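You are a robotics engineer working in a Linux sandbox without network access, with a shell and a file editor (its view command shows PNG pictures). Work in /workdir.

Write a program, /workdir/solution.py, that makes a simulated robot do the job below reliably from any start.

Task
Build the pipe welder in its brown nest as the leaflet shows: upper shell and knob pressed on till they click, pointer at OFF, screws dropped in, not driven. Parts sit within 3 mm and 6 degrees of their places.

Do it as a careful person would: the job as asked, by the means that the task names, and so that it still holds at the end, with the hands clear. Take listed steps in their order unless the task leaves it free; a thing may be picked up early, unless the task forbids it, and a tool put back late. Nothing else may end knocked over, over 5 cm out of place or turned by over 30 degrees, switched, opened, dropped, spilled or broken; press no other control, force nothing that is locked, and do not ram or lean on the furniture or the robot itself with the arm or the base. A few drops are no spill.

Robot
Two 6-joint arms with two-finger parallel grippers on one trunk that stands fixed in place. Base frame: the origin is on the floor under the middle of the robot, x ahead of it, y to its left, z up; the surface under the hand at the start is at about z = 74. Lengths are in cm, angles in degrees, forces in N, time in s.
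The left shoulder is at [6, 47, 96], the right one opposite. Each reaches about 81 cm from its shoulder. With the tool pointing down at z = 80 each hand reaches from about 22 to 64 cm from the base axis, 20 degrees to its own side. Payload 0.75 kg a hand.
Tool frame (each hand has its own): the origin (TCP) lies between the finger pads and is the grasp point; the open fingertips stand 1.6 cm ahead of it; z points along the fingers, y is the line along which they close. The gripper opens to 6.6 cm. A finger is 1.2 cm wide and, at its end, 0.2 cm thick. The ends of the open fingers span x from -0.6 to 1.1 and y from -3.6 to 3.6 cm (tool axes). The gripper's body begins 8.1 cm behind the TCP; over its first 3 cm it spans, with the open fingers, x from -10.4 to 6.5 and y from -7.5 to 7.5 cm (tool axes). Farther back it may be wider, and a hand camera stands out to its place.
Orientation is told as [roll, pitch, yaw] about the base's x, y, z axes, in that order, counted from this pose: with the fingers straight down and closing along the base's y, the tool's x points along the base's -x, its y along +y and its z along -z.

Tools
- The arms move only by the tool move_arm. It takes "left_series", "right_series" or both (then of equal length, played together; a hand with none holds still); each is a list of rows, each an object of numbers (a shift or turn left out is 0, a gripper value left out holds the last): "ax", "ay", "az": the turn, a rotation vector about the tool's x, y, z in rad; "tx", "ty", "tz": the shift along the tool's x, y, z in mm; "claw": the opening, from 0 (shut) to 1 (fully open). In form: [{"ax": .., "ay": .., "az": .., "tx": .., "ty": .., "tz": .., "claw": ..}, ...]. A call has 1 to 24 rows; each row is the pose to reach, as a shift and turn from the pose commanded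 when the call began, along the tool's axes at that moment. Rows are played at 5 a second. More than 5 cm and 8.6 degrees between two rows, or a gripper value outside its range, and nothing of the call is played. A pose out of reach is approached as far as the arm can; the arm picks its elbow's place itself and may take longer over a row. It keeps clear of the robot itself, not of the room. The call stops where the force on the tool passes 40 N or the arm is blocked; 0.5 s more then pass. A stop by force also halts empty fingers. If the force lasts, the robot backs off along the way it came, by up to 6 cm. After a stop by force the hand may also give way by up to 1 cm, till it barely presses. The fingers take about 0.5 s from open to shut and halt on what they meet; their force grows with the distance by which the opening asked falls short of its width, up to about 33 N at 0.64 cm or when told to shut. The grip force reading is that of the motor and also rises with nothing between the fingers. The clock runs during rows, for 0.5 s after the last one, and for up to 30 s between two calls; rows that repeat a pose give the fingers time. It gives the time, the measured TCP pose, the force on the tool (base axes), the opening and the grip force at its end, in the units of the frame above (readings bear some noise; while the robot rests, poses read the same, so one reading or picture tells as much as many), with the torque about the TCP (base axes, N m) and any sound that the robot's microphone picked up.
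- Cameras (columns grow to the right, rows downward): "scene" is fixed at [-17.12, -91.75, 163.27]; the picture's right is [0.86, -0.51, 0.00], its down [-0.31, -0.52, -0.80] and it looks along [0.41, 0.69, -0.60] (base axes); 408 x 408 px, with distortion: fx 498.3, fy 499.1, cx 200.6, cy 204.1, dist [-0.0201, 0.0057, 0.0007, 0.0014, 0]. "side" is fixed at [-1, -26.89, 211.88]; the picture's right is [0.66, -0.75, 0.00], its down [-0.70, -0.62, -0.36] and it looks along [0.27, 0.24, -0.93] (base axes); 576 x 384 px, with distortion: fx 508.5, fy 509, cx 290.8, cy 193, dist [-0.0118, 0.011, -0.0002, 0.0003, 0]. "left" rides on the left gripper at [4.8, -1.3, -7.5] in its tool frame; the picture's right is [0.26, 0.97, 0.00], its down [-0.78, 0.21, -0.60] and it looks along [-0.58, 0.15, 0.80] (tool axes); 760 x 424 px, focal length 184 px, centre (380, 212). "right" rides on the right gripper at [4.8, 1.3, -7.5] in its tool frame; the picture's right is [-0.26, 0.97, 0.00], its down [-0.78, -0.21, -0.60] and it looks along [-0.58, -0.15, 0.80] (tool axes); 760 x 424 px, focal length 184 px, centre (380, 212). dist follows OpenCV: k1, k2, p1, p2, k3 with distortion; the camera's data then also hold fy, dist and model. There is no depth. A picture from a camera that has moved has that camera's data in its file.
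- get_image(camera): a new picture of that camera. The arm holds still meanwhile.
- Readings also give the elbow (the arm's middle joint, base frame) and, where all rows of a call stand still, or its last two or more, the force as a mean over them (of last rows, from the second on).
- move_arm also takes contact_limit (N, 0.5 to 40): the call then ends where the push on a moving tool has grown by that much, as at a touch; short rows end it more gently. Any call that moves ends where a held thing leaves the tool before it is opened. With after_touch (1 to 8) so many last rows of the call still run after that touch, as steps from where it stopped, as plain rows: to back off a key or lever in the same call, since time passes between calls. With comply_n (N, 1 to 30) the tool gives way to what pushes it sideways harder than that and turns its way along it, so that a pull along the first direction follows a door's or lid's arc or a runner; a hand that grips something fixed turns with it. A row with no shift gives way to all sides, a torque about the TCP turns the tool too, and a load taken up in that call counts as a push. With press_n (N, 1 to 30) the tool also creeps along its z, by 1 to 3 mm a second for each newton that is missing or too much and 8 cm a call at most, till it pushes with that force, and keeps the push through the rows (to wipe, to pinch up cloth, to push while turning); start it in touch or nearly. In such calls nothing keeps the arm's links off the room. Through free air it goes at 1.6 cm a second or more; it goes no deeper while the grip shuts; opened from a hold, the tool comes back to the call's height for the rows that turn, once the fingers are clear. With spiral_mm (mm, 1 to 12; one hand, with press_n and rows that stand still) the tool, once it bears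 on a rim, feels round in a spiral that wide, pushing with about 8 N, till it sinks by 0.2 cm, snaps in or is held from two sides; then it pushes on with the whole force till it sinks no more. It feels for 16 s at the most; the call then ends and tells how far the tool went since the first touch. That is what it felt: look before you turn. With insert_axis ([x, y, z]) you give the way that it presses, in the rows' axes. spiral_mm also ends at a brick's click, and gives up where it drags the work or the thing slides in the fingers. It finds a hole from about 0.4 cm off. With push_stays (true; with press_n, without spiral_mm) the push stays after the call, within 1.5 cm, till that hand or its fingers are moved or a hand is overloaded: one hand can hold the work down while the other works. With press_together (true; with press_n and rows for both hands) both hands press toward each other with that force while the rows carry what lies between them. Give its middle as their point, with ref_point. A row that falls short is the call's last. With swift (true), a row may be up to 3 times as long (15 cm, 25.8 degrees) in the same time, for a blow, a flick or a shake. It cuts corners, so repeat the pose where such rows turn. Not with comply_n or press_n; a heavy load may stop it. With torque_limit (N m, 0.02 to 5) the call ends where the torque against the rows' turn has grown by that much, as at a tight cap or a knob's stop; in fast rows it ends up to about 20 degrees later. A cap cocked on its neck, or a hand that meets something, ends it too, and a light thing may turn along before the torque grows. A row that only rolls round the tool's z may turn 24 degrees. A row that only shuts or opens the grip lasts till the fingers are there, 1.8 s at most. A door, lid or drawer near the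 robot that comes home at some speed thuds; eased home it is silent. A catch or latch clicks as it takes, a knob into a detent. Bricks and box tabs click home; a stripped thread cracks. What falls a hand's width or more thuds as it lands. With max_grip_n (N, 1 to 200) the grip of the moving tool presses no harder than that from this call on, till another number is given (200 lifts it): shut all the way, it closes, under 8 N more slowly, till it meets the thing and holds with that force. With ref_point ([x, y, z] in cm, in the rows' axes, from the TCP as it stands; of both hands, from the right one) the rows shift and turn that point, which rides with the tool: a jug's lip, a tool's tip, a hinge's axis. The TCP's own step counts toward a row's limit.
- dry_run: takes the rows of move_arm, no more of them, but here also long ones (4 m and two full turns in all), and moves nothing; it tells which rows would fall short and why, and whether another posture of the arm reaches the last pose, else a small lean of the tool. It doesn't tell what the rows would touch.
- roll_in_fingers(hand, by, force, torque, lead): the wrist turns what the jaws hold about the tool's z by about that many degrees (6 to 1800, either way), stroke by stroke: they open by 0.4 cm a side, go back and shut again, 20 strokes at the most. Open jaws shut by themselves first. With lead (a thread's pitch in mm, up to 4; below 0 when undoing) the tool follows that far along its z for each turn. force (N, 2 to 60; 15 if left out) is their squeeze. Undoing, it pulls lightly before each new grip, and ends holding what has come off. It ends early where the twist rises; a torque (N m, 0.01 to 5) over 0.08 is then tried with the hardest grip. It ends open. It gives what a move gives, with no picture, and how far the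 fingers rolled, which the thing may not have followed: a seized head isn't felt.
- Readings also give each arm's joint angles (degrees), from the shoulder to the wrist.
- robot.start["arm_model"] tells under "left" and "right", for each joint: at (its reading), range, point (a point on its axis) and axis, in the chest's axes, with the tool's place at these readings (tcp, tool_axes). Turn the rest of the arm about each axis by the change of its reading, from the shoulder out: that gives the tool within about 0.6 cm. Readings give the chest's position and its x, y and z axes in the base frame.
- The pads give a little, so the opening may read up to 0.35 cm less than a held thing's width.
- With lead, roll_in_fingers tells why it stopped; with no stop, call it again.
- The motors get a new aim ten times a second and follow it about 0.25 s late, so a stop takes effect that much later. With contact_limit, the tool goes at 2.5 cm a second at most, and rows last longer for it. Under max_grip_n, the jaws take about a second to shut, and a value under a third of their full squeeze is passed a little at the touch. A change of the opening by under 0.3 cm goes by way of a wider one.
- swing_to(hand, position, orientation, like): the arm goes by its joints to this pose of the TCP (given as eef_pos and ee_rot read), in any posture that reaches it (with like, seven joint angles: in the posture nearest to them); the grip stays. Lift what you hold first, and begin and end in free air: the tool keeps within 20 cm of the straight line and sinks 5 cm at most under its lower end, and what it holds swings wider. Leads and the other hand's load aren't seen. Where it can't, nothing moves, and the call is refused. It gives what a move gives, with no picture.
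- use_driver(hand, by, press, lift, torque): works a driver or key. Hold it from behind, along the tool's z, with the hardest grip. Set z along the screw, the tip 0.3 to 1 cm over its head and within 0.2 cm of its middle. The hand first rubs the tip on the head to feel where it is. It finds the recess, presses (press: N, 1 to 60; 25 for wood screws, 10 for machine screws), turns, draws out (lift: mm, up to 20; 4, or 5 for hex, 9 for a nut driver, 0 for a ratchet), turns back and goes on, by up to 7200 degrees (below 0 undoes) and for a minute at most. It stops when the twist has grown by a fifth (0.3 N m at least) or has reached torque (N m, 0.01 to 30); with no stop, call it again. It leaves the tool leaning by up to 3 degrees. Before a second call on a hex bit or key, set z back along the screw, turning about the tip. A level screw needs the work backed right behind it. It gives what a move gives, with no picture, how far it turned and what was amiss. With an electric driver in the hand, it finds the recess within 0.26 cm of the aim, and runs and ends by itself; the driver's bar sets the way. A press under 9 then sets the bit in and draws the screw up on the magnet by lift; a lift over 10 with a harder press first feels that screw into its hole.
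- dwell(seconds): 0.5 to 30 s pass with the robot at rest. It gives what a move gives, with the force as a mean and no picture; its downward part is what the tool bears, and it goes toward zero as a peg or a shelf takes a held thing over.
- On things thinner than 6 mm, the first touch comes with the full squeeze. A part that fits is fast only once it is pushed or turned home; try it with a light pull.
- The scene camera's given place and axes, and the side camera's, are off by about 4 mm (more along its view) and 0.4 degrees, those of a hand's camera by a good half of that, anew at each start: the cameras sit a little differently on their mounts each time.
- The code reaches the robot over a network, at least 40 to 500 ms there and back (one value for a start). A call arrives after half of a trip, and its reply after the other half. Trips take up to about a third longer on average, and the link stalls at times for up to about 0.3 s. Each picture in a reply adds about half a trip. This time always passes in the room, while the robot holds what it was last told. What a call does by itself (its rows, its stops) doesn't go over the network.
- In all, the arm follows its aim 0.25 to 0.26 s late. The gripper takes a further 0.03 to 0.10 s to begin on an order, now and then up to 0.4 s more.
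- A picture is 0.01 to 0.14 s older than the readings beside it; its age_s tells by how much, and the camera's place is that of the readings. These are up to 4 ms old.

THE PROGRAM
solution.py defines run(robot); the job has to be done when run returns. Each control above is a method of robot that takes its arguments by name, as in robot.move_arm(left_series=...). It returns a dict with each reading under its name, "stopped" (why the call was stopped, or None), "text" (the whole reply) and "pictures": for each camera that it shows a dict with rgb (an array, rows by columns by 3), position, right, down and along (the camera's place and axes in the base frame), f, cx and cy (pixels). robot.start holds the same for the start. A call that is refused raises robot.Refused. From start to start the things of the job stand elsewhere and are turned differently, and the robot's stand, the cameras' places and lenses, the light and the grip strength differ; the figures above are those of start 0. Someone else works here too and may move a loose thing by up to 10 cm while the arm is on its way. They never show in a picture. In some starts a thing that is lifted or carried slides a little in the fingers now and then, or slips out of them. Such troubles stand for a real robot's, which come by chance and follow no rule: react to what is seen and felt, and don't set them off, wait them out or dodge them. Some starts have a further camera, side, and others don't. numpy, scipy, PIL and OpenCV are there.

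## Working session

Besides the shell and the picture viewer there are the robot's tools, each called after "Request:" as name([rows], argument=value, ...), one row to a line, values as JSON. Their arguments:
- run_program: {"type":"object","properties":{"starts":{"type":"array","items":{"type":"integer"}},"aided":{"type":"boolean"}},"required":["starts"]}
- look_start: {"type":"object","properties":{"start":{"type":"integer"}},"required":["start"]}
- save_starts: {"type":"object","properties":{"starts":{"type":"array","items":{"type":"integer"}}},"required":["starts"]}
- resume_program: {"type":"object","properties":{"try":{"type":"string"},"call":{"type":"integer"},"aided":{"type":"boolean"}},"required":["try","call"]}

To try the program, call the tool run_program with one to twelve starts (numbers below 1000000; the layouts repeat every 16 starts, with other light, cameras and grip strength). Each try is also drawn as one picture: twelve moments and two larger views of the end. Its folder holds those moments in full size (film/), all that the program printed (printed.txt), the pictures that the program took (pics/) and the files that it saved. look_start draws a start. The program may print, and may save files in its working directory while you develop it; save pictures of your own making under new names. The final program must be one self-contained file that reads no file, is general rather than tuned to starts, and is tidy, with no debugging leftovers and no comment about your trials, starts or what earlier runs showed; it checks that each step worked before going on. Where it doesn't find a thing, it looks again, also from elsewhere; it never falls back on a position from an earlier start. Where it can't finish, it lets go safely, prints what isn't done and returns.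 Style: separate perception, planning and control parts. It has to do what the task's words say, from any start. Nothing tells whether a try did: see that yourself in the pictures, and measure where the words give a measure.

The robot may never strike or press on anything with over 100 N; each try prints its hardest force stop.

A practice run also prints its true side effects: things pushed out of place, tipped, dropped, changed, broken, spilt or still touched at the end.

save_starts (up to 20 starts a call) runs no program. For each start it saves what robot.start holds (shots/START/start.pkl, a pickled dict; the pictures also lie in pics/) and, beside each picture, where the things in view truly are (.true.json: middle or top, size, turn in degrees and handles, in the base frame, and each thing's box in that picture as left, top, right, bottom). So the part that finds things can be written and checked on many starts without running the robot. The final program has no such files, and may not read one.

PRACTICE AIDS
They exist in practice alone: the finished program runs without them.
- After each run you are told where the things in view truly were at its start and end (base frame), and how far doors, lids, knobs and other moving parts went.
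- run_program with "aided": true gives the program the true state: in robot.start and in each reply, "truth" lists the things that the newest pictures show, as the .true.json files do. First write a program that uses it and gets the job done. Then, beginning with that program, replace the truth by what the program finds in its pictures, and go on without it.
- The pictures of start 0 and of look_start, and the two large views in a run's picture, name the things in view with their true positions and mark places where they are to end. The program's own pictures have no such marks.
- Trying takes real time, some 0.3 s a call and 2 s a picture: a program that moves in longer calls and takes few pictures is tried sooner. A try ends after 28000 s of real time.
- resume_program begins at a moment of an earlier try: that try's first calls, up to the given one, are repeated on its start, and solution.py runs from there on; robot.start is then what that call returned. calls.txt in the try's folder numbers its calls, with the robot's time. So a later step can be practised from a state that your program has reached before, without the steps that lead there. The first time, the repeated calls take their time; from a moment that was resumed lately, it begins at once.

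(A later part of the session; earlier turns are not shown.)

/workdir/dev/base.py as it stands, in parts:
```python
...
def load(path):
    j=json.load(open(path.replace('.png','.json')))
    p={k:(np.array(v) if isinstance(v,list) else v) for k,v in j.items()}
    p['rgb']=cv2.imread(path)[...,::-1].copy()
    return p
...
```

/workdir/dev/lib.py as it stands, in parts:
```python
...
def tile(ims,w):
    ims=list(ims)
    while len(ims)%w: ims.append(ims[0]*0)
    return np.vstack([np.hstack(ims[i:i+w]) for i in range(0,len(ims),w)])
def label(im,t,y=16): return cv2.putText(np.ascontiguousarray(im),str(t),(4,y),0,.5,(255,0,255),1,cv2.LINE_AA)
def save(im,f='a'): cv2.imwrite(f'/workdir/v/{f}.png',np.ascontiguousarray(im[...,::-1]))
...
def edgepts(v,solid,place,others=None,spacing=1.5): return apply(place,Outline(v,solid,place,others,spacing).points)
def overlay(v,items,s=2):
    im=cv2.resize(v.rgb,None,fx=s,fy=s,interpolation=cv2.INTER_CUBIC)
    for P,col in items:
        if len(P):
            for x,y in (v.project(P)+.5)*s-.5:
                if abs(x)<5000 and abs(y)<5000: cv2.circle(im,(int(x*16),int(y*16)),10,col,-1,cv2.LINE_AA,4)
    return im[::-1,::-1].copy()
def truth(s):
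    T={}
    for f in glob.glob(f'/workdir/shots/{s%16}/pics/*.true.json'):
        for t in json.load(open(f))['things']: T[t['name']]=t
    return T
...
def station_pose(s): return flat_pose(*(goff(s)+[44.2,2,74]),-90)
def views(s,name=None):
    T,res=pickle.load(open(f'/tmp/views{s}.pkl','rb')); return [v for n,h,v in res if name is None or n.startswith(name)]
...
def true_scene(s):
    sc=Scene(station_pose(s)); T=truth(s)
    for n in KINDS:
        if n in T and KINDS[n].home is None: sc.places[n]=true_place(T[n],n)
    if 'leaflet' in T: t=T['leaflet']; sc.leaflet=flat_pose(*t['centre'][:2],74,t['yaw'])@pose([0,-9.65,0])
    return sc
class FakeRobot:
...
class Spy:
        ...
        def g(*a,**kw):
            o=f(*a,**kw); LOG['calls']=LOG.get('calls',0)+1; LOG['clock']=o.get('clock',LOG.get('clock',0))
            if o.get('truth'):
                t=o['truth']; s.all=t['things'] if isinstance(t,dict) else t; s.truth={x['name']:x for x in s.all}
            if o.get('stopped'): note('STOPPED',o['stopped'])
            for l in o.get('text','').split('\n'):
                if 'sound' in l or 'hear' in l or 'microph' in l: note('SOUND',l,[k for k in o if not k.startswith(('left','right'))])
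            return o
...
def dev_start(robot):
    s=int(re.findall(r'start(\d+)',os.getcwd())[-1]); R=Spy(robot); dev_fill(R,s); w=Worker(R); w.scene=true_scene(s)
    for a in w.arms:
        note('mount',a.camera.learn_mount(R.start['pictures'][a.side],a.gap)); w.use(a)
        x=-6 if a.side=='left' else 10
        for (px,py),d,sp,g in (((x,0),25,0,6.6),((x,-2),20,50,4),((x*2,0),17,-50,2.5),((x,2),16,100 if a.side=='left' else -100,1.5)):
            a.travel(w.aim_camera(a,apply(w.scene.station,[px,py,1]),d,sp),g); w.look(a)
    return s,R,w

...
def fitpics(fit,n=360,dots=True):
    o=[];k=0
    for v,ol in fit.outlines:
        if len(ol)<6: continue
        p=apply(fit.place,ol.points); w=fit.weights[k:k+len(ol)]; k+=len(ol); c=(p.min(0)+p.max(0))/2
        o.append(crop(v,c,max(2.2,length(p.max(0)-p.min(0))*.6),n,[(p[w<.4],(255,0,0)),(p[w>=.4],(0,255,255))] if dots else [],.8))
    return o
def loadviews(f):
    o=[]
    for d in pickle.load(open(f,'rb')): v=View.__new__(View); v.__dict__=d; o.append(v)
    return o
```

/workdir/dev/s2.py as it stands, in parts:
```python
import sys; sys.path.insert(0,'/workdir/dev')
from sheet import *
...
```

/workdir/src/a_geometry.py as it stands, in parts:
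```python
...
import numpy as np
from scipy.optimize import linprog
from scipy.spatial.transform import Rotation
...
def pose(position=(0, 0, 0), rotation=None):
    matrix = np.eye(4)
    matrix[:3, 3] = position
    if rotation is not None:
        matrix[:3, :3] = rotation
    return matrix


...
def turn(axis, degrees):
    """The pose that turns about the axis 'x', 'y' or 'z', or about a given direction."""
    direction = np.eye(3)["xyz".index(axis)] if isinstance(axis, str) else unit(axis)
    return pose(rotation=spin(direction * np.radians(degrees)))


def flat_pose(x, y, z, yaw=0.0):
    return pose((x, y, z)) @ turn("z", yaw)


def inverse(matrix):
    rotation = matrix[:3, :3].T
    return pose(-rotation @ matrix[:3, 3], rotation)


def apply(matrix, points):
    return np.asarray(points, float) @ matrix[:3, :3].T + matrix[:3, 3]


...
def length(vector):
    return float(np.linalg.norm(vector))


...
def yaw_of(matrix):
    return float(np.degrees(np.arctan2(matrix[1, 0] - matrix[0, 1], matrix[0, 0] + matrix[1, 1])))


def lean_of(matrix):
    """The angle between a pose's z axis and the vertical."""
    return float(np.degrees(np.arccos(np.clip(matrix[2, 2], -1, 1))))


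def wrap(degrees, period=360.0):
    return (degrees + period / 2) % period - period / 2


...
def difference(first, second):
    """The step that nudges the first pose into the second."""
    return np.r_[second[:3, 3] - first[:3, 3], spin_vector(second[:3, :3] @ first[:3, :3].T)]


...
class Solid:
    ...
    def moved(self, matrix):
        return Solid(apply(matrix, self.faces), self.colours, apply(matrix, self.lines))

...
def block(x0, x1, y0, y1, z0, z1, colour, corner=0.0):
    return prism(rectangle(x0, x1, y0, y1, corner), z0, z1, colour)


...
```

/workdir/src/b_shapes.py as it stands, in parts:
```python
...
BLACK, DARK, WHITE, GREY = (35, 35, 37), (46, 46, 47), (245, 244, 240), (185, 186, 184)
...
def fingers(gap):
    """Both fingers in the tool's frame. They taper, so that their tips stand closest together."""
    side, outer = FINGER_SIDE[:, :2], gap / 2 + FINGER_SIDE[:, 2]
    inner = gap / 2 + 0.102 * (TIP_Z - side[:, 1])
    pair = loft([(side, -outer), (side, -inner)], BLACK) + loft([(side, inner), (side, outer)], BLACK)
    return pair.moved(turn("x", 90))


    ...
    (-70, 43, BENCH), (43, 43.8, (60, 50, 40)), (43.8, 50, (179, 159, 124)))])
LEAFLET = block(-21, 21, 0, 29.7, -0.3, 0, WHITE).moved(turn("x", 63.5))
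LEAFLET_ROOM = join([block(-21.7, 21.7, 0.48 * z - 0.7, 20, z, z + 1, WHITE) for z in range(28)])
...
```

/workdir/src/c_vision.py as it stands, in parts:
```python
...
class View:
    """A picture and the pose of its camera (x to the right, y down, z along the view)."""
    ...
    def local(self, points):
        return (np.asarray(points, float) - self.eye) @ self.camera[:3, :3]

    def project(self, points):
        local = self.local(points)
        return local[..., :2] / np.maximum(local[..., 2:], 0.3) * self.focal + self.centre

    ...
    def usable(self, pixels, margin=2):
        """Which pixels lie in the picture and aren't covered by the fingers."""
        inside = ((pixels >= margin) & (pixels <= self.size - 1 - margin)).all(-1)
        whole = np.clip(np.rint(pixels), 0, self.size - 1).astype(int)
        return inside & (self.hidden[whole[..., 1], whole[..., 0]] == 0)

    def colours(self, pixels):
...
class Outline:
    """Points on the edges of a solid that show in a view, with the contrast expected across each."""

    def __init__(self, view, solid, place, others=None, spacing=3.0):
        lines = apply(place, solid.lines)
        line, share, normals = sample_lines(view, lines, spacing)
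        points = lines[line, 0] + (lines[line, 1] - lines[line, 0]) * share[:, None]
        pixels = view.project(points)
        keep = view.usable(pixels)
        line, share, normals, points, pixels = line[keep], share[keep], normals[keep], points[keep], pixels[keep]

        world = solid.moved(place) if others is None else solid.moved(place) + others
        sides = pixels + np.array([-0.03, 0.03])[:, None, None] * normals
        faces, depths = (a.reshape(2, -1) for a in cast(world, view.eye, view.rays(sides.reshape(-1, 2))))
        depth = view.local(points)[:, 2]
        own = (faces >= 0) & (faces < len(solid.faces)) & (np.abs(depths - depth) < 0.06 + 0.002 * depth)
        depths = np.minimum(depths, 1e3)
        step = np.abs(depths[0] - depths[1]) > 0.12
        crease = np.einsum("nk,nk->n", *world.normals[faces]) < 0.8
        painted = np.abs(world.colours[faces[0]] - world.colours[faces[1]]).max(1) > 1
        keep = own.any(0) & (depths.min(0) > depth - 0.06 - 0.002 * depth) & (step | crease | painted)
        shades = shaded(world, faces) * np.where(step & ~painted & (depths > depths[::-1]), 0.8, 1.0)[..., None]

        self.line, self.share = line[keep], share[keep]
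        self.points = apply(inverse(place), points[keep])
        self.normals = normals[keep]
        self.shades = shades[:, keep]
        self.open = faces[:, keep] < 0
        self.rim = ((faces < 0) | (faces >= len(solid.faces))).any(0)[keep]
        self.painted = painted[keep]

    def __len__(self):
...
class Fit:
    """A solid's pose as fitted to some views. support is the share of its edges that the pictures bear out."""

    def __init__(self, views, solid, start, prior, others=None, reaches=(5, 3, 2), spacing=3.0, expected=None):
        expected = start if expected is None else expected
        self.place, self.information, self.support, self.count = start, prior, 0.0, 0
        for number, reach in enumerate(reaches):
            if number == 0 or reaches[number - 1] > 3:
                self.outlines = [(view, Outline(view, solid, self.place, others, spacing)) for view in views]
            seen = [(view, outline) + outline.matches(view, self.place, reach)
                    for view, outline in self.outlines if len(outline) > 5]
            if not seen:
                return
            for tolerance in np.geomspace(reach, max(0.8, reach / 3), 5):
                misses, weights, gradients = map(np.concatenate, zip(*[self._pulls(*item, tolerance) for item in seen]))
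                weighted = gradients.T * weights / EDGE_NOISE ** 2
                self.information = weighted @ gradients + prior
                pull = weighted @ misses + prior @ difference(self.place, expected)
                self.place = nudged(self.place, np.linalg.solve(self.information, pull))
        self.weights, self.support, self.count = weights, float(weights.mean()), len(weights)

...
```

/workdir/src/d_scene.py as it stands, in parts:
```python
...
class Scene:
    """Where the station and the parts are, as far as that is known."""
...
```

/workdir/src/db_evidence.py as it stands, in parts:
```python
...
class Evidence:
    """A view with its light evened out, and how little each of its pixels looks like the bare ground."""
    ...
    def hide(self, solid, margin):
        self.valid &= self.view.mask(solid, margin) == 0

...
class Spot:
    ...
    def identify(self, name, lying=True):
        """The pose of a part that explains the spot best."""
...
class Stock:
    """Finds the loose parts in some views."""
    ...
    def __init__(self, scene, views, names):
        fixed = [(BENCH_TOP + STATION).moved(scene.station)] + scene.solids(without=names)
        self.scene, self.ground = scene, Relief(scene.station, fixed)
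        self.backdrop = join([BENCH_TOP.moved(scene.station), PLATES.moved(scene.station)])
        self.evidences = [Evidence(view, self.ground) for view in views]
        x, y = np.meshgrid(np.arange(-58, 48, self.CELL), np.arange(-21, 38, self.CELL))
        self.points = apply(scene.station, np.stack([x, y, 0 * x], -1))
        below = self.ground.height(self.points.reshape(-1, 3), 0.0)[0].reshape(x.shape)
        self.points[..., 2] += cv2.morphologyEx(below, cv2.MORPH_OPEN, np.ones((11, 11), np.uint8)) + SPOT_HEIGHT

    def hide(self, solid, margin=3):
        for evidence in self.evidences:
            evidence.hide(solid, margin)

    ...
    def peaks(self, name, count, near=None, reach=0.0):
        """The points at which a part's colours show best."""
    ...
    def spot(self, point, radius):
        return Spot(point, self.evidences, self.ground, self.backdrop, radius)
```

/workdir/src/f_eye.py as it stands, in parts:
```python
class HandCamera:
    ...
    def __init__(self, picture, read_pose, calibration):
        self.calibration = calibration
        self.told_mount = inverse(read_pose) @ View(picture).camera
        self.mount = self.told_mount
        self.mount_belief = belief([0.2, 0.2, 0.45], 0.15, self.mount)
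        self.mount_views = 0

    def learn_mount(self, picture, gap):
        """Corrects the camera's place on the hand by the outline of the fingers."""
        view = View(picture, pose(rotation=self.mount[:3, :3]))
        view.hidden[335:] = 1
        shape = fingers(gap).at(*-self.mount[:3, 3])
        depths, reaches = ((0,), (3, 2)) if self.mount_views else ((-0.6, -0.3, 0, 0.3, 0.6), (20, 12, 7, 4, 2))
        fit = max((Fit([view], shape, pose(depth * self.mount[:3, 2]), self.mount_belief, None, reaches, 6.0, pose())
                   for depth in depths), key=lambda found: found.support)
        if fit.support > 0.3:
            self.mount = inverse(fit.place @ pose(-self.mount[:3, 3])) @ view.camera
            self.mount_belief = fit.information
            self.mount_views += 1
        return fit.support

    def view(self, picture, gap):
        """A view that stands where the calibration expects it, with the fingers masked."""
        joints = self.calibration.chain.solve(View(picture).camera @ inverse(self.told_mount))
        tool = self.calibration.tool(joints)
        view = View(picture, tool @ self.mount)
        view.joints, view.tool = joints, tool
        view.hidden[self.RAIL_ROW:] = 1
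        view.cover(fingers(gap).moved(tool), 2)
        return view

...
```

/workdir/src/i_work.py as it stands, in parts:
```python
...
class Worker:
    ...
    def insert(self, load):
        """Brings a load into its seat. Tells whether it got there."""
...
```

```bash
cd /workdir; cat > /tmp/m.py <<'E'
import sys; sys.path.insert(0,'/workdir/dev')
from lib import *
for s in range(16):
    R=FakeRobot(s); o=[]
    for h in('left','right'):
        a=Arm(R,h); f=a.camera.learn_mount(R.start['pictures'][h],a.gap); o.append('%.2f %s'%(f,_f(difference(a.camera.told_mount,a.camera.mount))) if 0 else '%.2f %s'%(f,(10*(a.camera.mount-a.camera.told_mount)[:3,3]@a.camera.mount[:3,:3]).round(1)))
    print(s,*o)
R=FakeRobot(2); a=Arm(R,'left'); V=loadviews('/tmp/sv2.pkl'); ims=[]
for rgb,g in((R.start['pictures']['left']['rgb'],a.gap),(V[2].rgb,2.5)):
    v=View(dict(R.start['pictures']['left'],rgb=rgb),a.camera.mount); ims.append(overlay(v,[(edgepts(v,fingers(g),pose(),None,4),(255,0,0))],1))
save(np.vstack(ims))
E
python /tmp/m.py
```

```text
0 0.42 [-1.4 -0.5 -1. ] 0.42 [ 2.2 -0.1  2.6]
1 0.38 [ 0.5 -1.6 -2.5] 0.42 [-1.3  0.4  0.9]
2 0.18 [0. 0. 0.] 0.40 [0.7 1.5 0.6]
3 0.45 [ 1.1 -0.9  3.1] 0.47 [-2.2 -1.6 -1.7]
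4 0.26 [0. 0. 0.] 0.41 [-2.   1.4 -5. ]
5 0.31 [-1.9  0.7  7.1] 0.43 [-0.3 -0.5 -0.3]
6 0.47 [-0.2 -0.6 -1.6] 0.48 [-1.4 -0.5  7.6]
7 0.42 [-0.6 -0.1  1. ] 0.41 [-1.5 -1.   1.3]
8 0.43 [-0.9 -1.3  4.2] 0.42 [ 0.2  0.2 -6.6]
9 0.42 [-0.8  0.2 -3.2] 0.49 [-0.2  2.5  0.4]
10 0.44 [-0.6 -0.7  4.7] 0.44 [ 1.2  1.4 -2.2]
11 0.45 [ 1.6 -1.4  5. ] 0.38 [ 2.8 -0.2  1.8]
12 0.43 [ 1.5 -1.1  2.2] 0.37 [ 2.4 -0.   1.2]
13 0.42 [ 0.4 -0.7  4.7] 0.42 [ 0.4  0.8 -2.9]
14 0.43 [ 2.7 -0.1  1. ] 0.44 [-2.7  2.1 -2.8]
15 0.38 [-1.9 -0.9  2.8] 0.42 [-0.3  0.1  0.2]
```

View /workdir/v/a.png

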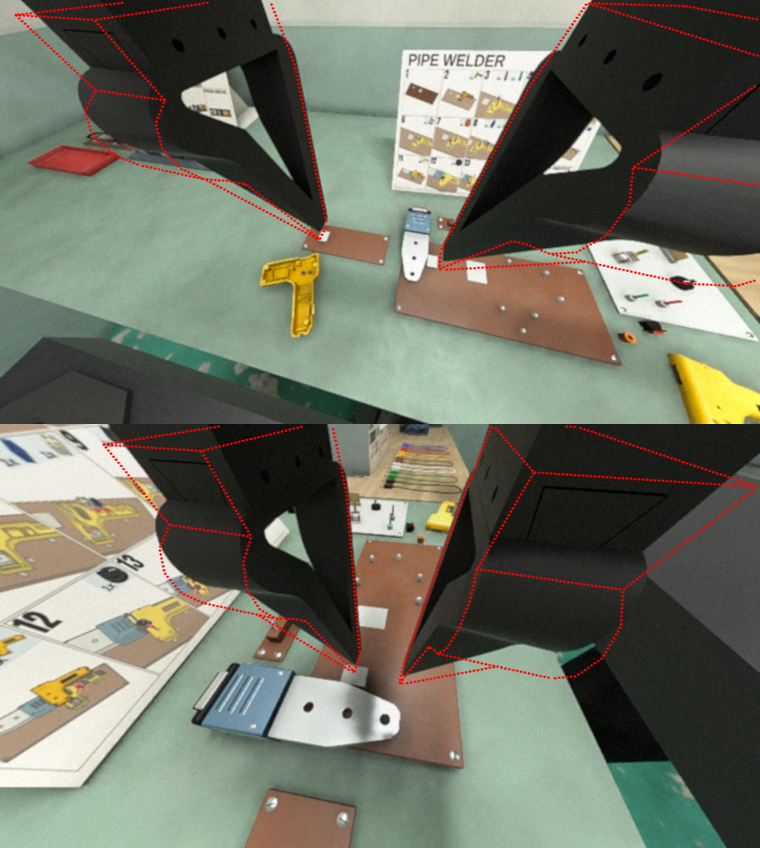

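```bash
cd /workdir; python - <<'E'
import re
p='src/c_vision.py'; s=open(p).read()
s=s.replace('''    def __init__(self, view, solid, place, others=None, spacing=3.0):
        lines = apply''','''    def __init__(self, view, solid, place, others=None, spacing=3.0, rim_only=False):
        lines = apply''')
s=s.replace('''(step | crease | painted)
''','''(step | crease | painted)
        if rim_only:
            keep &= (faces < 0).any(0)
''')
s=s.replace('''        self.rim = ((faces < 0) | (faces >= len(solid.faces))).any(0)[keep]
        self.painted = painted[keep]
''','')
s=s.replace('''        self.line, self.share = line[keep], share[keep]
''','')
s=s.replace('''        line, share, normals, points, pixels = line[keep], share[keep], normals[keep], points[keep], pixels[keep]
''','''        normals, points, pixels = normals[keep], points[keep], pixels[keep]
''')
s=s.replace('''reaches=(5, 3, 2), spacing=3.0, expected=None):''','''reaches=(5, 3, 2), spacing=3.0, expected=None,
                 rim_only=False):''')
s=s.replace("Outline(view, solid, self.place, others, spacing)) for","Outline(view, solid, self.place, others, spacing, rim_only)) for")
open(p,'w').write(s)
p='src/f_eye.py'; s=open(p).read()
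a=s.index('        depths, reaches = ((0,)'); b=s.index('            self.mount = inverse(fit.place')
s=s[:a]+'''        start, reaches = (pose(), (3, 2)) if self.mount_views else (self._dark_match(view, shape), (7, 5, 3, 2))
        fit = Fit([view], shape, start, self.mount_belief, None, reaches, 4.0, pose(), rim_only=True)
        if fit.support > 0.4:
'''+s[b:]
s=s.replace('''    def view(self, picture, gap):''','''    def _dark_match(self, view, shape):
        """The shift of the fingers at which their outline best parts dark from bright."""
        outline = Outline(view, shape, pose(), None, 6.0, rim_only=True)
        outward = outline.normals * np.where(outline.open[1], 4, -4)[:, None]
        across, along = np.arange(-0.75, 0.8, 0.15), np.arange(-1.6, 1.7, 0.2)
        shifts = np.array(list(itertools.product(across, across, along))) @ self.mount[:3, :3].T
        pixels = view.project(outline.points + shifts[:, None])
        inside, outside = (view.colours(pixels + sign * outward).mean(2) for sign in (-1, 1))
        return pose(shifts[(np.clip((outside - inside) / 40, -1, 1) * (inside < 80)).mean(1).argmax()])

    def view(self, picture, gap):''')
open(p,'w').write(s)
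E
grep -n "\.rim\|painted\|\.share\|\.line\b" src/*.py dev/lib.py | head
cat > /tmp/m.py <<'E'
import sys; sys.path.insert(0,'/workdir/dev')
from lib import *
for s in range(16):
    R=FakeRobot(s); o=[]; V=loadviews('/tmp/sv%d.pkl'%s)
    for h in('left','right'):
        a=Arm(R,h); P=R.start['pictures'][h]; f=a.camera.learn_mount(P,a.gap); g=lambda:(10*(a.camera.mount-a.camera.told_mount)[:3,3]@a.camera.mount[:3,:3]).round(1); o.append('%.2f %s'%(f,g()))
        for v,gap in zip([v for v in V if v.side==h],(6.6,4,2.5,1.5)): o.append('%.2f'%a.camera.learn_mount(dict(P,rgb=v.rgb),gap))
        o.append(str(g())+' |')
    print(s,*o)
E
python /tmp/m.py
```

```text
src/c_vision.py:141:        painted = np.abs(world.colours[faces[0]] - world.colours[faces[1]]).max(1) > 1
src/c_vision.py:142:        keep = own.any(0) & (depths.min(0) > depth - 0.06 - 0.002 * depth) & (step | crease | painted)
src/c_vision.py:145:        shades = shaded(world, faces) * np.where(step & ~painted & (depths > depths[::-1]), 0.8, 1.0)[..., None]
0 0.70 [-1.4 -0.6 -0.9] 0.70 0.74 0.70 0.70 [-1.5 -0.6 -0.9] | 0.67 [ 2.2 -0.2  2.9] 0.68 0.66 0.68 0.68 [ 2.2 -0.3  2.9] |
1 0.69 [ 0.5 -1.6 -2.5] 0.64 0.72 0.67 0.64 [ 0.4 -1.6 -2.6] | 0.71 [-1.3  0.3  1. ] 0.70 0.64 0.64 0.63 [-1.1  0.2  1. ] |
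2 0.68 [ 0.8 -4.8  1.7] 0.73 0.69 0.65 0.62 [ 0.9 -4.7  1.6] | 0.68 [0.8 1.5 0.5] 0.70 0.68 0.63 0.64 [0.5 1.6 0.4] |
3 0.69 [ 1.  -0.9  3. ] 0.69 0.66 0.70 0.68 [ 0.8 -1.   3. ] | 0.78 [-2.1 -1.6 -1.7] 0.71 0.71 0.72 0.74 [-2.2 -1.6 -1.7] |
4 0.72 [-1.3 -3.5 -0.7] 0.73 0.72 0.69 0.71 [-1.1 -3.5 -0.7] | 0.72 [-2.   1.4 -5.1] 0.70 0.73 0.75 0.76 [-2.1  1.4 -5.1] |
5 0.48 [-1.8  0.7  6.9] 0.54 0.60 0.61 0.61 [-1.5  0.8  6.8] | 0.71 [-0.3 -0.5 -0.4] 0.73 0.70 0.73 0.70 [-0.3 -0.5 -0.4] |
6 0.74 [-0.3 -0.6 -1.7] 0.71 0.75 0.70 0.72 [-0.1 -0.6 -1.7] | 0.65 [-1.4 -0.8  8.2] 0.61 0.65 0.66 0.66 [-1.3 -0.8  8.2] |
7 0.69 [-0.6  0.   0.8] 0.70 0.70 0.68 0.71 [-0.6  0.1  0.8] | 0.64 [-1.4 -1.1  1.6] 0.68 0.64 0.63 0.69 [-1.5 -1.1  1.6] |
8 0.71 [-0.9 -1.2  4. ] 0.68 0.69 0.68 0.63 [-0.9 -1.2  4. ] | 0.71 [ 0.2  0.2 -6.6] 0.71 0.66 0.75 0.71 [ 0.3  0.2 -6.6] |
9 0.74 [-0.7  0.3 -3.2] 0.67 0.74 0.72 0.79 [-0.7  0.3 -3.3] | 0.69 [-0.1  2.3  0.7] 0.64 0.63 0.67 0.72 [-0.1  2.3  0.7] |
10 0.70 [-0.6 -0.8  4.9] 0.65 0.65 0.69 0.67 [-0.7 -0.8  4.9] | 0.73 [ 1.2  1.3 -2.1] 0.70 0.70 0.74 0.74 [ 1.2  1.3 -2.2] |
11 0.70 [ 1.6 -1.4  5. ] 0.69 0.71 0.66 0.71 [ 1.6 -1.4  5. ] | 0.64 [ 2.7 -0.1  1.6] 0.66 0.65 0.66 0.59 [ 2.7 -0.   1.6] |
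12 0.74 [ 1.5 -1.1  2.2] 0.71 0.73 0.69 0.69 [ 1.5 -1.1  2.2] | 0.61 [2.5 0.3 0.7] 0.67 0.58 0.61 0.55 [2.4 0.4 0.6] |
13 0.69 [ 0.4 -0.9  5. ] 0.68 0.70 0.68 0.66 [ 0.5 -0.8  4.9] | 0.70 [ 0.4  0.6 -2.7] 0.70 0.68 0.72 0.67 [ 0.1  0.7 -2.8] |
14 0.71 [ 2.6 -0.3  1.3] 0.72 0.72 0.72 0.73 [ 2.5 -0.4  1.3] | 0.70 [-2.6  2.  -2.8] 0.68 0.66 0.71 0.71 [-2.7  1.9 -2.8] |
15 0.67 [-1.9 -0.9  2.8] 0.68 0.68 0.67 0.68 [-1.8 -0.9  2.7] | 0.69 [-0.3  0.1  0.1] 0.70 0.66 0.67 0.64 [-0.1 -0.1  0.2] |
```

```bash
cd /workdir; sed -i 's/np.arange(-0.75, 0.8, 0.15), np.arange(-1.6, 1.7, 0.2)/np.arange(-0.9, 1.0, 0.15), np.arange(-1.8, 1.9, 0.2)/; s/belief(\[0.2, 0.2, 0.45\], 0.15, self.mount)/belief([0.25, 0.25, 0.5], 0.15, self.mount)/' src/f_eye.py
cat >> src/da_station.py <<'E'


def find_leaflet(views, station):
    """The pose of the leaflet behind the station, from its bright rim in some views."""
    rim = [((x, 0.3), (x, -0.9)) for x in np.linspace(-19, 19, 12)]
    rim += [((side * 20.6, y), (side * 22.0, y)) for side in (-1, 1) for y in (1, 3, 5, 8)]
    rim = apply(turn("x", LEAFLET_SLOPE), np.concatenate([rim, np.zeros((len(rim), 2, 1))], 2))

    def best(xs, ys, yaws):
        places = np.array([station @ flat_pose(x, y, 0, yaw) for x, y, yaw in itertools.product(xs, ys, yaws)])
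        points = np.einsum("pij,nkj->pnki", places[:, :3, :3], rim) + places[:, None, None, :3, 3]
        total, count = 0.0, 1.0
        for view in views:
            pixels = view.project(points)
            seen = (view.usable(pixels) & (view.local(points)[..., 2] > 3)).all(2)
            levels = np.log(view.colours(pixels).min(3) + 20)
            total, count = total + seen * np.clip(4 * (levels[..., 0] - levels[..., 1]), -1, 1), count + seen
        return inverse(station) @ places[(total / count).mean(1).argmax()]

    rough = best(np.arange(-14, 8.1, 1.1), np.arange(17, 30, 0.8), np.arange(-21, 22, 3))
    steps = np.linspace(-1, 1, 7)
    return station @ best(rough[0, 3] + 1.2 * steps, rough[1, 3] + 0.9 * steps, yaw_of(rough) + 3 * steps)
E
python - <<'E'
p='/workdir/src/b_shapes.py'; s=open(p).read()
s=s.replace('LEAFLET = block(-21, 21, 0, 29.7, -0.3, 0, WHITE).moved(turn("x", 63.5))','LEAFLET_SLOPE = 63.5\nLEAFLET = block(-21, 21, 0, 29.7, -0.3, 0, WHITE).moved(turn("x", LEAFLET_SLOPE))')
open(p,'w').write(s)
E
cat >> dev/lib.py <<'E'
def survey_of(s):
    """views, estimated station, map from true base frame to the program's"""
    st=pickle.load(open('/tmp/st%d.pkl'%s,'rb')); return loadviews('/tmp/sv%d.pkl'%s),st,st@inverse(station_pose(s))
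E
cat > /tmp/m.py <<'E'
import sys; sys.path.insert(0,'/workdir/dev')
from lib import *
ims=[]
for s in range(16):
    V,st,M=survey_of(s); t0=time.time(); L=find_leaflet(V,st); l=inverse(st)@L; o='%d %s %.1f %.1fs'%(s,l[:2,3],yaw_of(l),time.time()-t0)
    if 'leaflet' in truth(s): t=inverse(station_pose(s))@true_scene(s).leaflet; o+=' true %s %.1f'%(t[:2,3],yaw_of(t))
    print(o)
    if s in(2,4,8,11): v=V[-3]; ims.append(overlay(v,[(edgepts(v,LEAFLET,L,None,4),(255,0,0))],1))
save(tile(ims,2))
E
python /tmp/m.py
```

```text
0 [-4.8 21.5] 3.0 1.5s true [-4.795 20.863] 3.0
1 [-1.9 24.2] 1.0 1.3s true [-1.632 23.751] 1.0
2 [-2.3 23.4] 3.0 1.3s
3 [-0.8 23.9] 4.0 1.3s true [-0.827 23.274] 4.0
4 [ 4.  24.5] 0.0 1.2s
5 [-1.9 21.5] 6.0 1.2s true [-1.724 20.922] 7.0
6 [-0.1 22.3] 0.0 1.3s true [ 0.068 21.751] 1.0
7 [ 1.4 21.5] 1.0 1.3s
8 [-6.3 21.5] 10.0 1.2s true [-6.324 20.897] 10.0
9 [ 1.  22.3] 2.0 1.0s
10 [-1.5 24.7] 5.0 1.2s
11 [-1.5 24.2] -12.0 1.3s true [-1.606 23.761] -12.0
12 [-2.6 22. ] -4.0 1.2s
13 [-5.2 22.1] 3.0 1.2s
14 [-4.5 22.8] -7.0 1.3s true [-4.476 22.322] -7.0
15 [ 1.4 22.6] -6.0 1.3s
```

View /workdir/v/a.png

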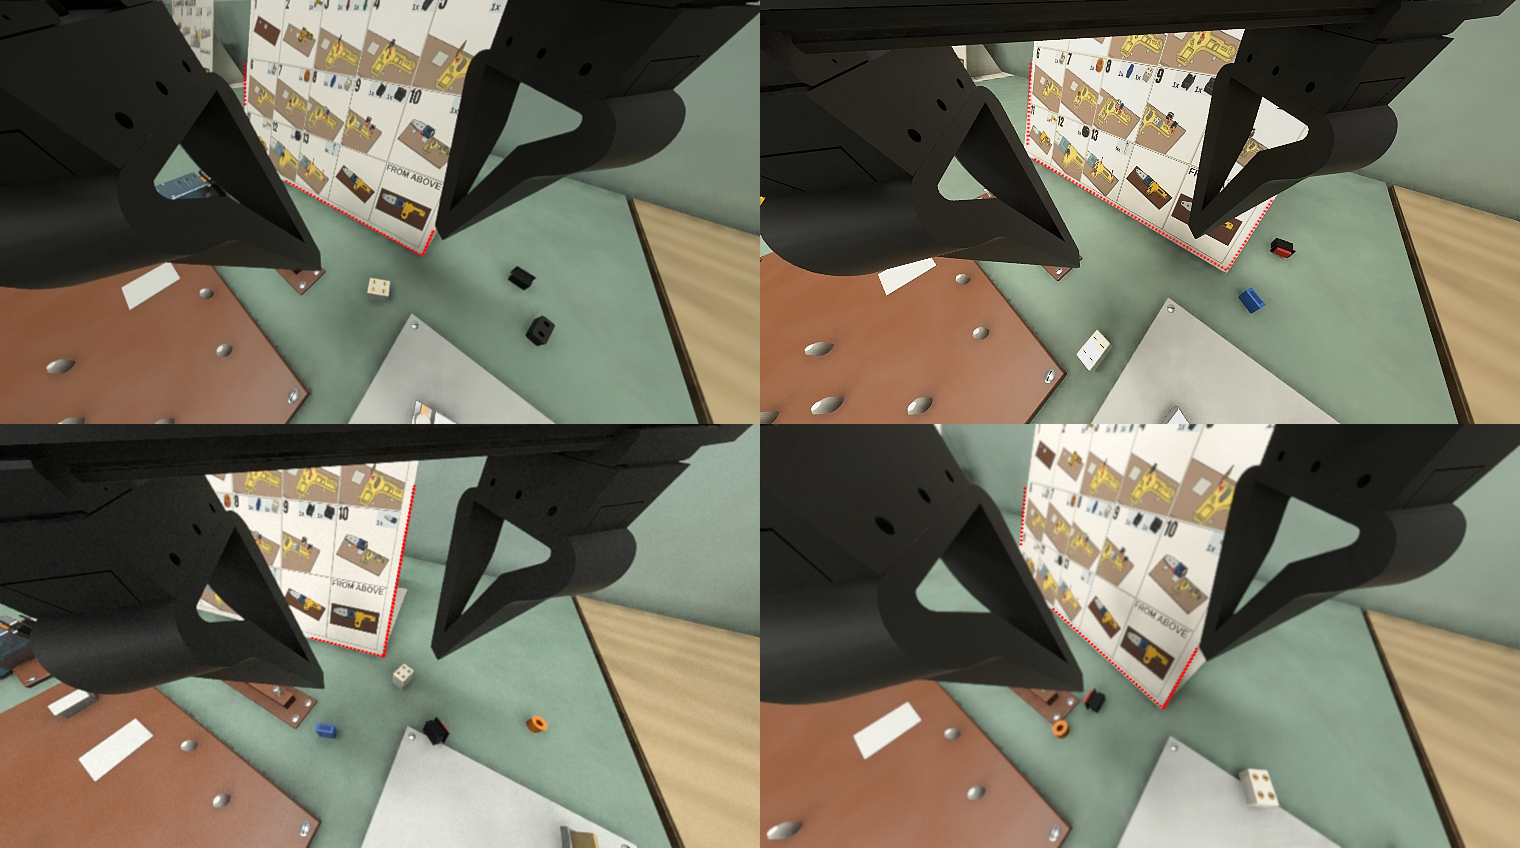

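```bash
cd /workdir; python - <<'E'
p='/workdir/src/a_geometry.py'; s=open(p).read()
s=s.replace("from scipy.optimize import linprog","from scipy.optimize import linear_sum_assignment, linprog")
open(p,'w').write(s)
p='/workdir/src/db_evidence.py'; s=open(p).read()
s=s.replace('''        self.evidences = [Evidence(view, self.ground) for view in views]
''','''        self.evidences = [Evidence(view, self.ground) for view in views]
        self.hide((LEAFLET + block(-21.5, 21.5, 4, 20, 0, 0.3, WHITE)).moved(scene.leaflet), 5)
''')
s+='''
    def assign(self, names, near=None, reach=0.0):
        """The findings that share out the spots among some parts so as to explain the most."""
        points, findings = [], {}
        for row, name in enumerate(names):
            radius = KINDS[name].radius
            for _, point in self.peaks(name, 2 if KINDS[name].big else 4, near, reach):
                finding = self.spot(point, radius).identify(name)
                middle = apply(finding.place, KINDS[name].middle)
                column = next((k for k, other in enumerate(points) if length((other - middle)[:2]) < 0.8 * radius), len(points))
                points[column:column + 1] = points[column:column + 1] or [middle]
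                if finding.quality > LEAST_QUALITY and finding.score > getattr(findings.get((row, column)), "score", 0):
                    findings[row, column] = finding
        scores = np.zeros((len(names), len(points)))
        for cell, finding in findings.items():
            scores[cell] = finding.score
        self.scores = scores
        return {names[row]: findings[row, column] for row, column in zip(*linear_sum_assignment(-scores))
                if (row, column) in findings}

    def take(self, names, near=None, reach=0.0):
        """Finds some parts, the big ones first."""
        found = self.assign([name for name in names if KINDS[name].big], near, reach)
        for finding in found.values():
            self.hide(KINDS[finding.name].shape.moved(finding.place))
        return {**found, **self.assign([name for name in names if not KINDS[name].big], near, reach)}


LEAST_QUALITY = 0.05
'''
open(p,'w').write(s)
E
cat > dev/t_stock.py <<'E'
from lib import *
LOOSE=[n for n,k in KINDS.items() if k.home is None]
for s in map(int,sys.argv[1:]):
    V,st,M=survey_of(s); T=truth(s); sc=Scene(st); sc.leaflet=find_leaflet(V,st); t0=time.time()
    K=Stock(sc,V,LOOSE); F=K.take(LOOSE); o=[]; ims=[]
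    for n in LOOSE:
        t=T[n]
        if n not in F: o.append(n+' MISSING'); continue
        f=F[n]; e=apply(f.place,KINDS[n].middle)-apply(M,t['centre']); dy=wrap(yaw_of(inverse(M)@f.place)-t['yaw'],360/KINDS[n].turns); tl=lean_of(f.place)
        bad=length(e)>.35 or abs(tl-t['tilt'])>6 or (abs(dy)>8 and t['tilt']<45 and KINDS[n].turns<9)
        if bad: o.append('\n   BAD %s err %s yaw %.0f tilt %.0f/%d sc %.1f q %.2f sup %.2f'%(n,e.round(1),dy,tl,t['tilt'],f.score,f.quality,f.fit.support))
        else: o.insert(0,'%s:%.2f'%(n[:4],f.quality))
        ims.append(label(fitpics(f.fit,140)[0],'%d %s'%(s,n[:8])))
    print(s,'%.0fs'%(time.time()-t0),*o,flush=True)
    pickle.dump((ims,K.scores),open('/tmp/ims%d.pkl'%s,'wb'))
E
cd dev; (python t_stock.py 0 1 2 3 4 5 6 7 > /tmp/a.txt 2>&1 &  python t_stock.py 8 9 10 11 12 13 14 15 > /tmp/b.txt 2>&1; wait); cat /tmp/a.txt /tmp/b.txt
```

```text
0 35s poin:0.68 uppe:0.79 heat:0.62 main:0.69 blue:0.86 term:0.49 shaf:0.81 dial:0.48 lamp:0.66 lowe:0.80 
   BAD rocker switch err [-0.  -0.  -0.1] yaw 32 tilt 180/0 sc 1.9 q 0.71 sup 0.60
1 35s poin:0.69 uppe:0.71 heat:0.61 main:0.65 blue:0.76 term:0.43 shaf:0.80 dial:0.35 lowe:0.82 
   BAD lamp keeper err [ 0.1 -0.1 -0. ] yaw -1 tilt 90/0 sc 1.6 q 0.69 sup 0.57 
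   BAD rocker switch err [-0.   0.  -0.1] yaw 120 tilt 180/0 sc 1.4 q 0.62 sup 0.44
2 34s poin:0.67 uppe:0.78 main:0.65 rock:0.70 term:0.35 shaf:0.84 dial:0.30 lamp:0.70 lowe:0.76 
   BAD blue capacitor err [-0.2  0.  -0.1] yaw -5 tilt 90/0 sc 0.9 q 0.67 sup 0.43 
   BAD heater unit err [-0.2  0.3 -0. ] yaw -1 tilt 1/0 sc 26.1 q 0.64 sup 0.30
3 34s poin:0.72 uppe:0.77 heat:0.62 main:0.74 rock:0.68 blue:0.86 term:0.36 shaf:0.69 dial:0.35 lamp:0.75 lowe:0.80
4 36s poin:0.72 uppe:0.76 heat:0.53 main:0.66 rock:0.63 blue:0.85 term:0.33 shaf:0.80 dial:0.27 lamp:0.78 lowe:0.79
5 34s poin:0.69 uppe:0.74 heat:0.73 main:0.67 rock:0.68 blue:0.82 term:0.47 shaf:0.79 dial:0.52 lamp:0.77 lowe:0.79
6 34s poin:0.67 uppe:0.77 heat:0.62 main:0.77 rock:0.56 blue:0.84 term:0.30 shaf:0.79 dial:0.44 lamp:0.79 lowe:0.81
7 38s poin:0.55 uppe:0.73 heat:0.57 main:0.76 rock:0.73 blue:0.87 term:0.30 shaf:0.80 dial:0.39 lamp:0.77 lowe:0.78
8 38s poin:0.69 uppe:0.79 heat:0.39 main:0.74 rock:0.68 blue:0.86 term:0.43 shaf:0.81 dial:0.41 lamp:0.74 lowe:0.80
9 30s poin:0.68 uppe:0.80 heat:0.65 main:0.77 rock:0.69 blue:0.84 shaf:0.82 dial:0.26 lamp:0.79 lowe:0.81 
   BAD terminal block err [-0. -0. -0.] yaw -64 tilt 180/0 sc 2.2 q 0.51 sup 0.81
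10 33s poin:0.68 uppe:0.76 heat:0.47 main:0.75 rock:0.69 blue:0.89 term:0.47 shaf:0.81 dial:0.26 lamp:0.76 lowe:0.82
11 37s poin:0.41 uppe:0.80 heat:0.58 main:0.70 rock:0.67 blue:0.85 term:0.51 shaf:0.81 dial:0.54 lamp:0.78 lowe:0.82
12 35s poin:0.53 uppe:0.81 heat:0.59 main:0.61 rock:0.59 blue:0.86 term:0.40 shaf:0.82 dial:0.43 lamp:0.75 lowe:0.76
13 37s poin:0.59 uppe:0.78 heat:0.46 main:0.69 rock:0.70 blue:0.87 term:0.46 shaf:0.85 dial:0.44 lamp:0.69 lowe:0.82
14 33s poin:0.72 uppe:0.80 heat:0.45 main:0.71 rock:0.72 blue:0.85 term:0.41 shaf:0.81 dial:0.41 lamp:0.76 lowe:0.80
15 34s poin:0.72 uppe:0.72 heat:0.60 main:0.68 blue:0.85 term:0.38 shaf:0.79 dial:0.47 lamp:0.79 lowe:0.80 
   BAD rocker switch err [ 0.  -0.1 -0.1] yaw 46 tilt 180/0 sc 1.9 q 0.72 sup 0.59
```

```bash
cd /workdir
ls runs/020_start8; grep -v " look \| shell 0" runs/020_start8/log.txt | cut -c1-210 | sed -n '1,400p' | awk '/PLAN upper/{f=1} f' | grep -v " held " | head -90
```

```text
calls.txt
film
film.png
fits
log.txt
pics
printed.txt
solution.py
900 c58 PLAN upper shell right 0 0 True 
913 c63 grip upper shell [-0.02 -0.00 0.08] 3.50 33.10 
923 c70 TRY upper shell IN (-0.5 0.2 0.8 F1) land (-1.3 1.0 -1.6 F1) (-1.2 1.1 -3.1 F1) 
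923 c71 in (-1.1 1.2 -3.0 F1) 0.31 
924 c72 down (-2.1 3.4 -5.7 F8) 
934 c79 TRY upper shell IN (1.3 0.7 1.6 F1) land (0.6 0.2 -2.2 F2) (0.2 0.5 -3.4 F3) 
934 c80 in (0.2 0.6 -3.5 F3) 0.65 
935 c81 down (0.2 1.1 -7.1 F8) 
945 c88 TRY upper shell IN (-0.6 0.6 1.8 F2) land (-0.3 0.3 -0.9 F2) (-0.1 -0.1 -3.4 F3) 
945 c89 in (-0.1 0.1 -3.4 F3) 0.46 
946 c90 down (-1.1 1.1 -7.1 F8) 
952 c95 TRY upper shell IN (-0.5 0.5 2.8 F2) land (-0.5 0.0 -2.2 F2) (-0.2 -0.3 -3.5 F4) 
952 c96 in (-0.1 -0.2 -3.5 F4) 0.68 
954 c97 down (-1.3 1.1 -7.2 F9) 
967 c105 TRY upper shell IN (0.1 -0.8 2.0 F5) land (-1.0 -0.0 -0.1 F6) sweep (-0.0 -0.3 -1.3 F8) raster (-1.8 -0.4 -2.8 F4) 
967 c106 in (-2.0 -0.4 -2.4 F4) 2.50 
969 c107 down (-2.7 0.2 -7.0 F10) 
976 c112 TRY upper shell IN (0.4 0.4 1.8 F2) land (0.3 -0.5 -3.2 F2) 
976 c113 in (0.4 -0.5 -3.2 F2) 0.49 
978 c114 down (-0.6 0.7 -6.6 F7) 
982 c118 TRY upper shell IN (-0.6 0.5 1.7 F2) land (-0.3 -0.1 -2.7 F2) 
982 c119 in (-0.1 -0.1 -2.7 F2) 0.65 
984 c120 down (-0.8 0.6 -7.1 F7) 
996 c127 TRY upper shell IN (0.0 -0.2 1.8 F5) land (-0.6 0.3 -0.8 F6) sweep (-0.1 0.4 -1.3 F5) raster (-0.5 0.2 -4.8 F2) 
996 c128 in (-0.6 0.1 -4.6 F2) 3.00 
997 c129 down (-1.1 1.0 -7.6 F5) 
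998 c130 down (-1.3 1.2 -10.1 F7) 
998 c130 RESULT upper shell True 
1002 c134 TRUTH upper shell [0.01 -0.01 0.11] yaw 0 tilt 0 [77.0, 78.9] 
1009 c137 press [0.12 0.15 -0.25] [1.00 0.20 2.00]  
1010 c138 press [0.14 0.17 -0.40] [1.00 0.30 2.60]  
1011 c139 SOUND heard: snap ['stopped', 'text', 'clock', 'chest position', 'chest axes', 'heard', 'truth', 'pictures'] 
1011 c139 press [0.16 0.19 -0.51] [-1.20 -0.30 8.20] heard: snap 
1012 c140 press [0.17 0.20 -0.52] [-1.30 -1.40 13.70]  
1013 c141 press [0.19 0.21 -0.54] [-2.50 -3.00 19.30]  
1015 c142 press [0.19 0.22 -0.55] [-4.80 -4.20 21.90]  
1016 c143 press [0.21 0.22 -0.55] [-6.00 -6.30 25.30]  
1017 c144 press [0.21 0.23 -0.56] [-7.80 -7.10 30.80]  
1020 c147 TRUTH upper shell [-0.09 -0.01 0.01] yaw 0 tilt 0 [76.9, 78.8] 
1020 c147 PLAN pointer knob right 0 0 True 
1024 c149 rest pointer knob 0.24 180 [-0.4 0.0 -0.0|0.0 0.0 -0.3] #41
1030 c153 grip pointer knob [-0.06 0.05 0.04] 0.48 32.80 
1044 c162 TRY pointer knob IN (-0.1 0.7 1.7 F2) land (-0.0 -0.2 -1.8 F2) (0.4 -0.5 -4.0 F1) 
1044 c163 in (0.4 -0.4 -4.0 F1) 0.34 
1046 c164 down (-0.3 -0.2 -5.1 F4) 
1046 c165 SOUND heard: snap ['stopped', 'text', 'clock', 'chest position', 'chest axes', 'heard', 'truth', 'pictures'] 
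1046 c165 down (-0.5 -0.3 -6.0 F8) 
1046 c165 RESULT pointer knob True 
1050 c169 rest pointer knob 0.34 191 [0.1 -0.1 -0.1|-0.0 0.0 -0.1] #46
1056 c172 press [-0.24 0.07 -0.37] [0.60 -0.40 2.40]  
1057 c173 press [-0.28 0.07 -0.58] [-1.40 -0.40 5.00]  
1059 c174 press [-0.25 0.15 -0.59] [-0.70 0.10 13.20]  
1060 c175 press [-0.20 0.23 -0.58] [-1.70 0.40 16.50]  
1061 c176 press [-0.19 0.28 -0.60] [-3.30 -3.20 19.10]  
1062 c177 press [-0.16 0.32 -0.60] [-5.70 -5.30 23.40]  
1063 c178 press [-0.14 0.34 -0.62] [-6.20 -5.70 27.60]  
1065 c179 SOUND heard: pop ['stopped', 'text', 'clock', 'chest position', 'chest axes', 'heard', 'truth', 'pictures'] 
1065 c179 press [-0.09 0.54 -0.62] [-6.30 -5.60 34.90] heard: pop 
1067 c182 rest pointer knob 0.43 188 [0.5 1.1 -0.0|-0.0 0.0 0.0] #47
1067 c182 TRUTH pointer knob [-0.17 0.02 0.02] yaw -1 tilt 0 [78.9, 80.5] 
1067 c182 PLAN screw 1 right 0 8 True 
1071 c184 rest screw 1 0.47 34 [0.0 0.1 0.0|-0.1 0.0 0.0] #48
1076 c187 grip screw 1 [-0.03 0.03 0.01] 0.44 33.40 
1089 c196 TRY screw 1 IN (-0.4 0.4 1.3 F2) land (-0.1 -0.3 -1.9 F2) (0.8 -0.8 -3.5 F2) 
1089 c197 in (0.8 -0.7 -3.5 F2) 0.61 
1091 c198 down (0.6 -0.9 -15.7 F2) 
1091 c198 RESULT screw 1 True 
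1095 c202 rest screw 1 0.22 29 [-0.2 -0.2 -0.0|0.0 -0.0 -0.0] #53
1095 c202 TRUTH screw 1 [-3.33 8.65 -2.55] yaw -1 tilt 0 [74.4, 77.1] 
1095 c202 PLAN screw 2 right 0 0 True 
1102 c205 rest screw 2 0.48 34 [0.0 0.0 -0.0|-0.0 0.0 -0.0] #54
1106 c208 grip screw 2 [0.04 -0.01 0.05] 0.00 25.80 
1122 c218 TRY screw 2 IN (-0.4 -0.7 1.6 F2) land (-0.1 -1.1 -0.1 F2) (-0.4 -1.0 -1.8 F2) sweep (0.8 -1.0 -4.2 F2) 
1122 c219 in (0.7 -1.0 -4.1 F2) 0.64 
1124 c220 down (0.5 -0.9 -13.2 F2) 
1125 c221 down (0.4 -1.0 -15.2 F3) 
1125 c221 RESULT screw 2 True 
1129 c225 rest screw 2 0.15 27 [0.0 0.2 0.0|-0.0 0.0 -0.0] #59
1129 c225 TRUTH screw 2 [-2.89 13.39 -2.55] yaw -1 tilt 0 [74.4, 77.1] 
1129 c225 PLAN screw 3 right 0 0 True 
1132 c227 rest screw 3 0.55 35 [0.2 0.0 0.0|-0.0 0.1 0.0] #60
1139 c231 grip screw 3 [-0.07 0.03 -0.11] 0.46 33.40 
1152 c238 SOUND heard: snap ['stopped', 'text', 'clock', 'chest position', 'chest axes', 'heard', 'truth', 'pictures'] 
1157 c240 TRY screw 3 no (-0.3 0.7 2.2 F0) land (0.2 0.3 -0.3 F8) sweep (-1.2 0.3 -0.5 F9) raster (0.0 -1.2 -1.1 F6) 
1170 c248 TRY screw 3 no (-0.2 -0.7 0.7 F3) land (0.1 -0.9 -1.0 F4) sweep (-0.4 -0.6 -1.1 F7) raster (0.6 0.5 -1.6 F5) 
1180 c254 TRY screw 3 IN (-0.4 0.0 1.7 F4) land (-0.5 0.1 -1.8 F9) sweep (0.4 -0.6 -1.9 F9) raster (-2.0 -0.1 -2.4 F10) 
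1180 c255 in (-2.0 0.1 -2.4 F10) 1.05 
1182 c256 down (-4.4 6.8 -4.4 F17) 
1192 c263 TRY screw 3 IN (-0.2 -0.3 3.1 F3) land (0.2 -0.7 -2.0 F2) (0.0 -0.8 -3.4 F2) 
1192 c264 in (-0.2 -1.4 -3.3 F2) 0.86 
```

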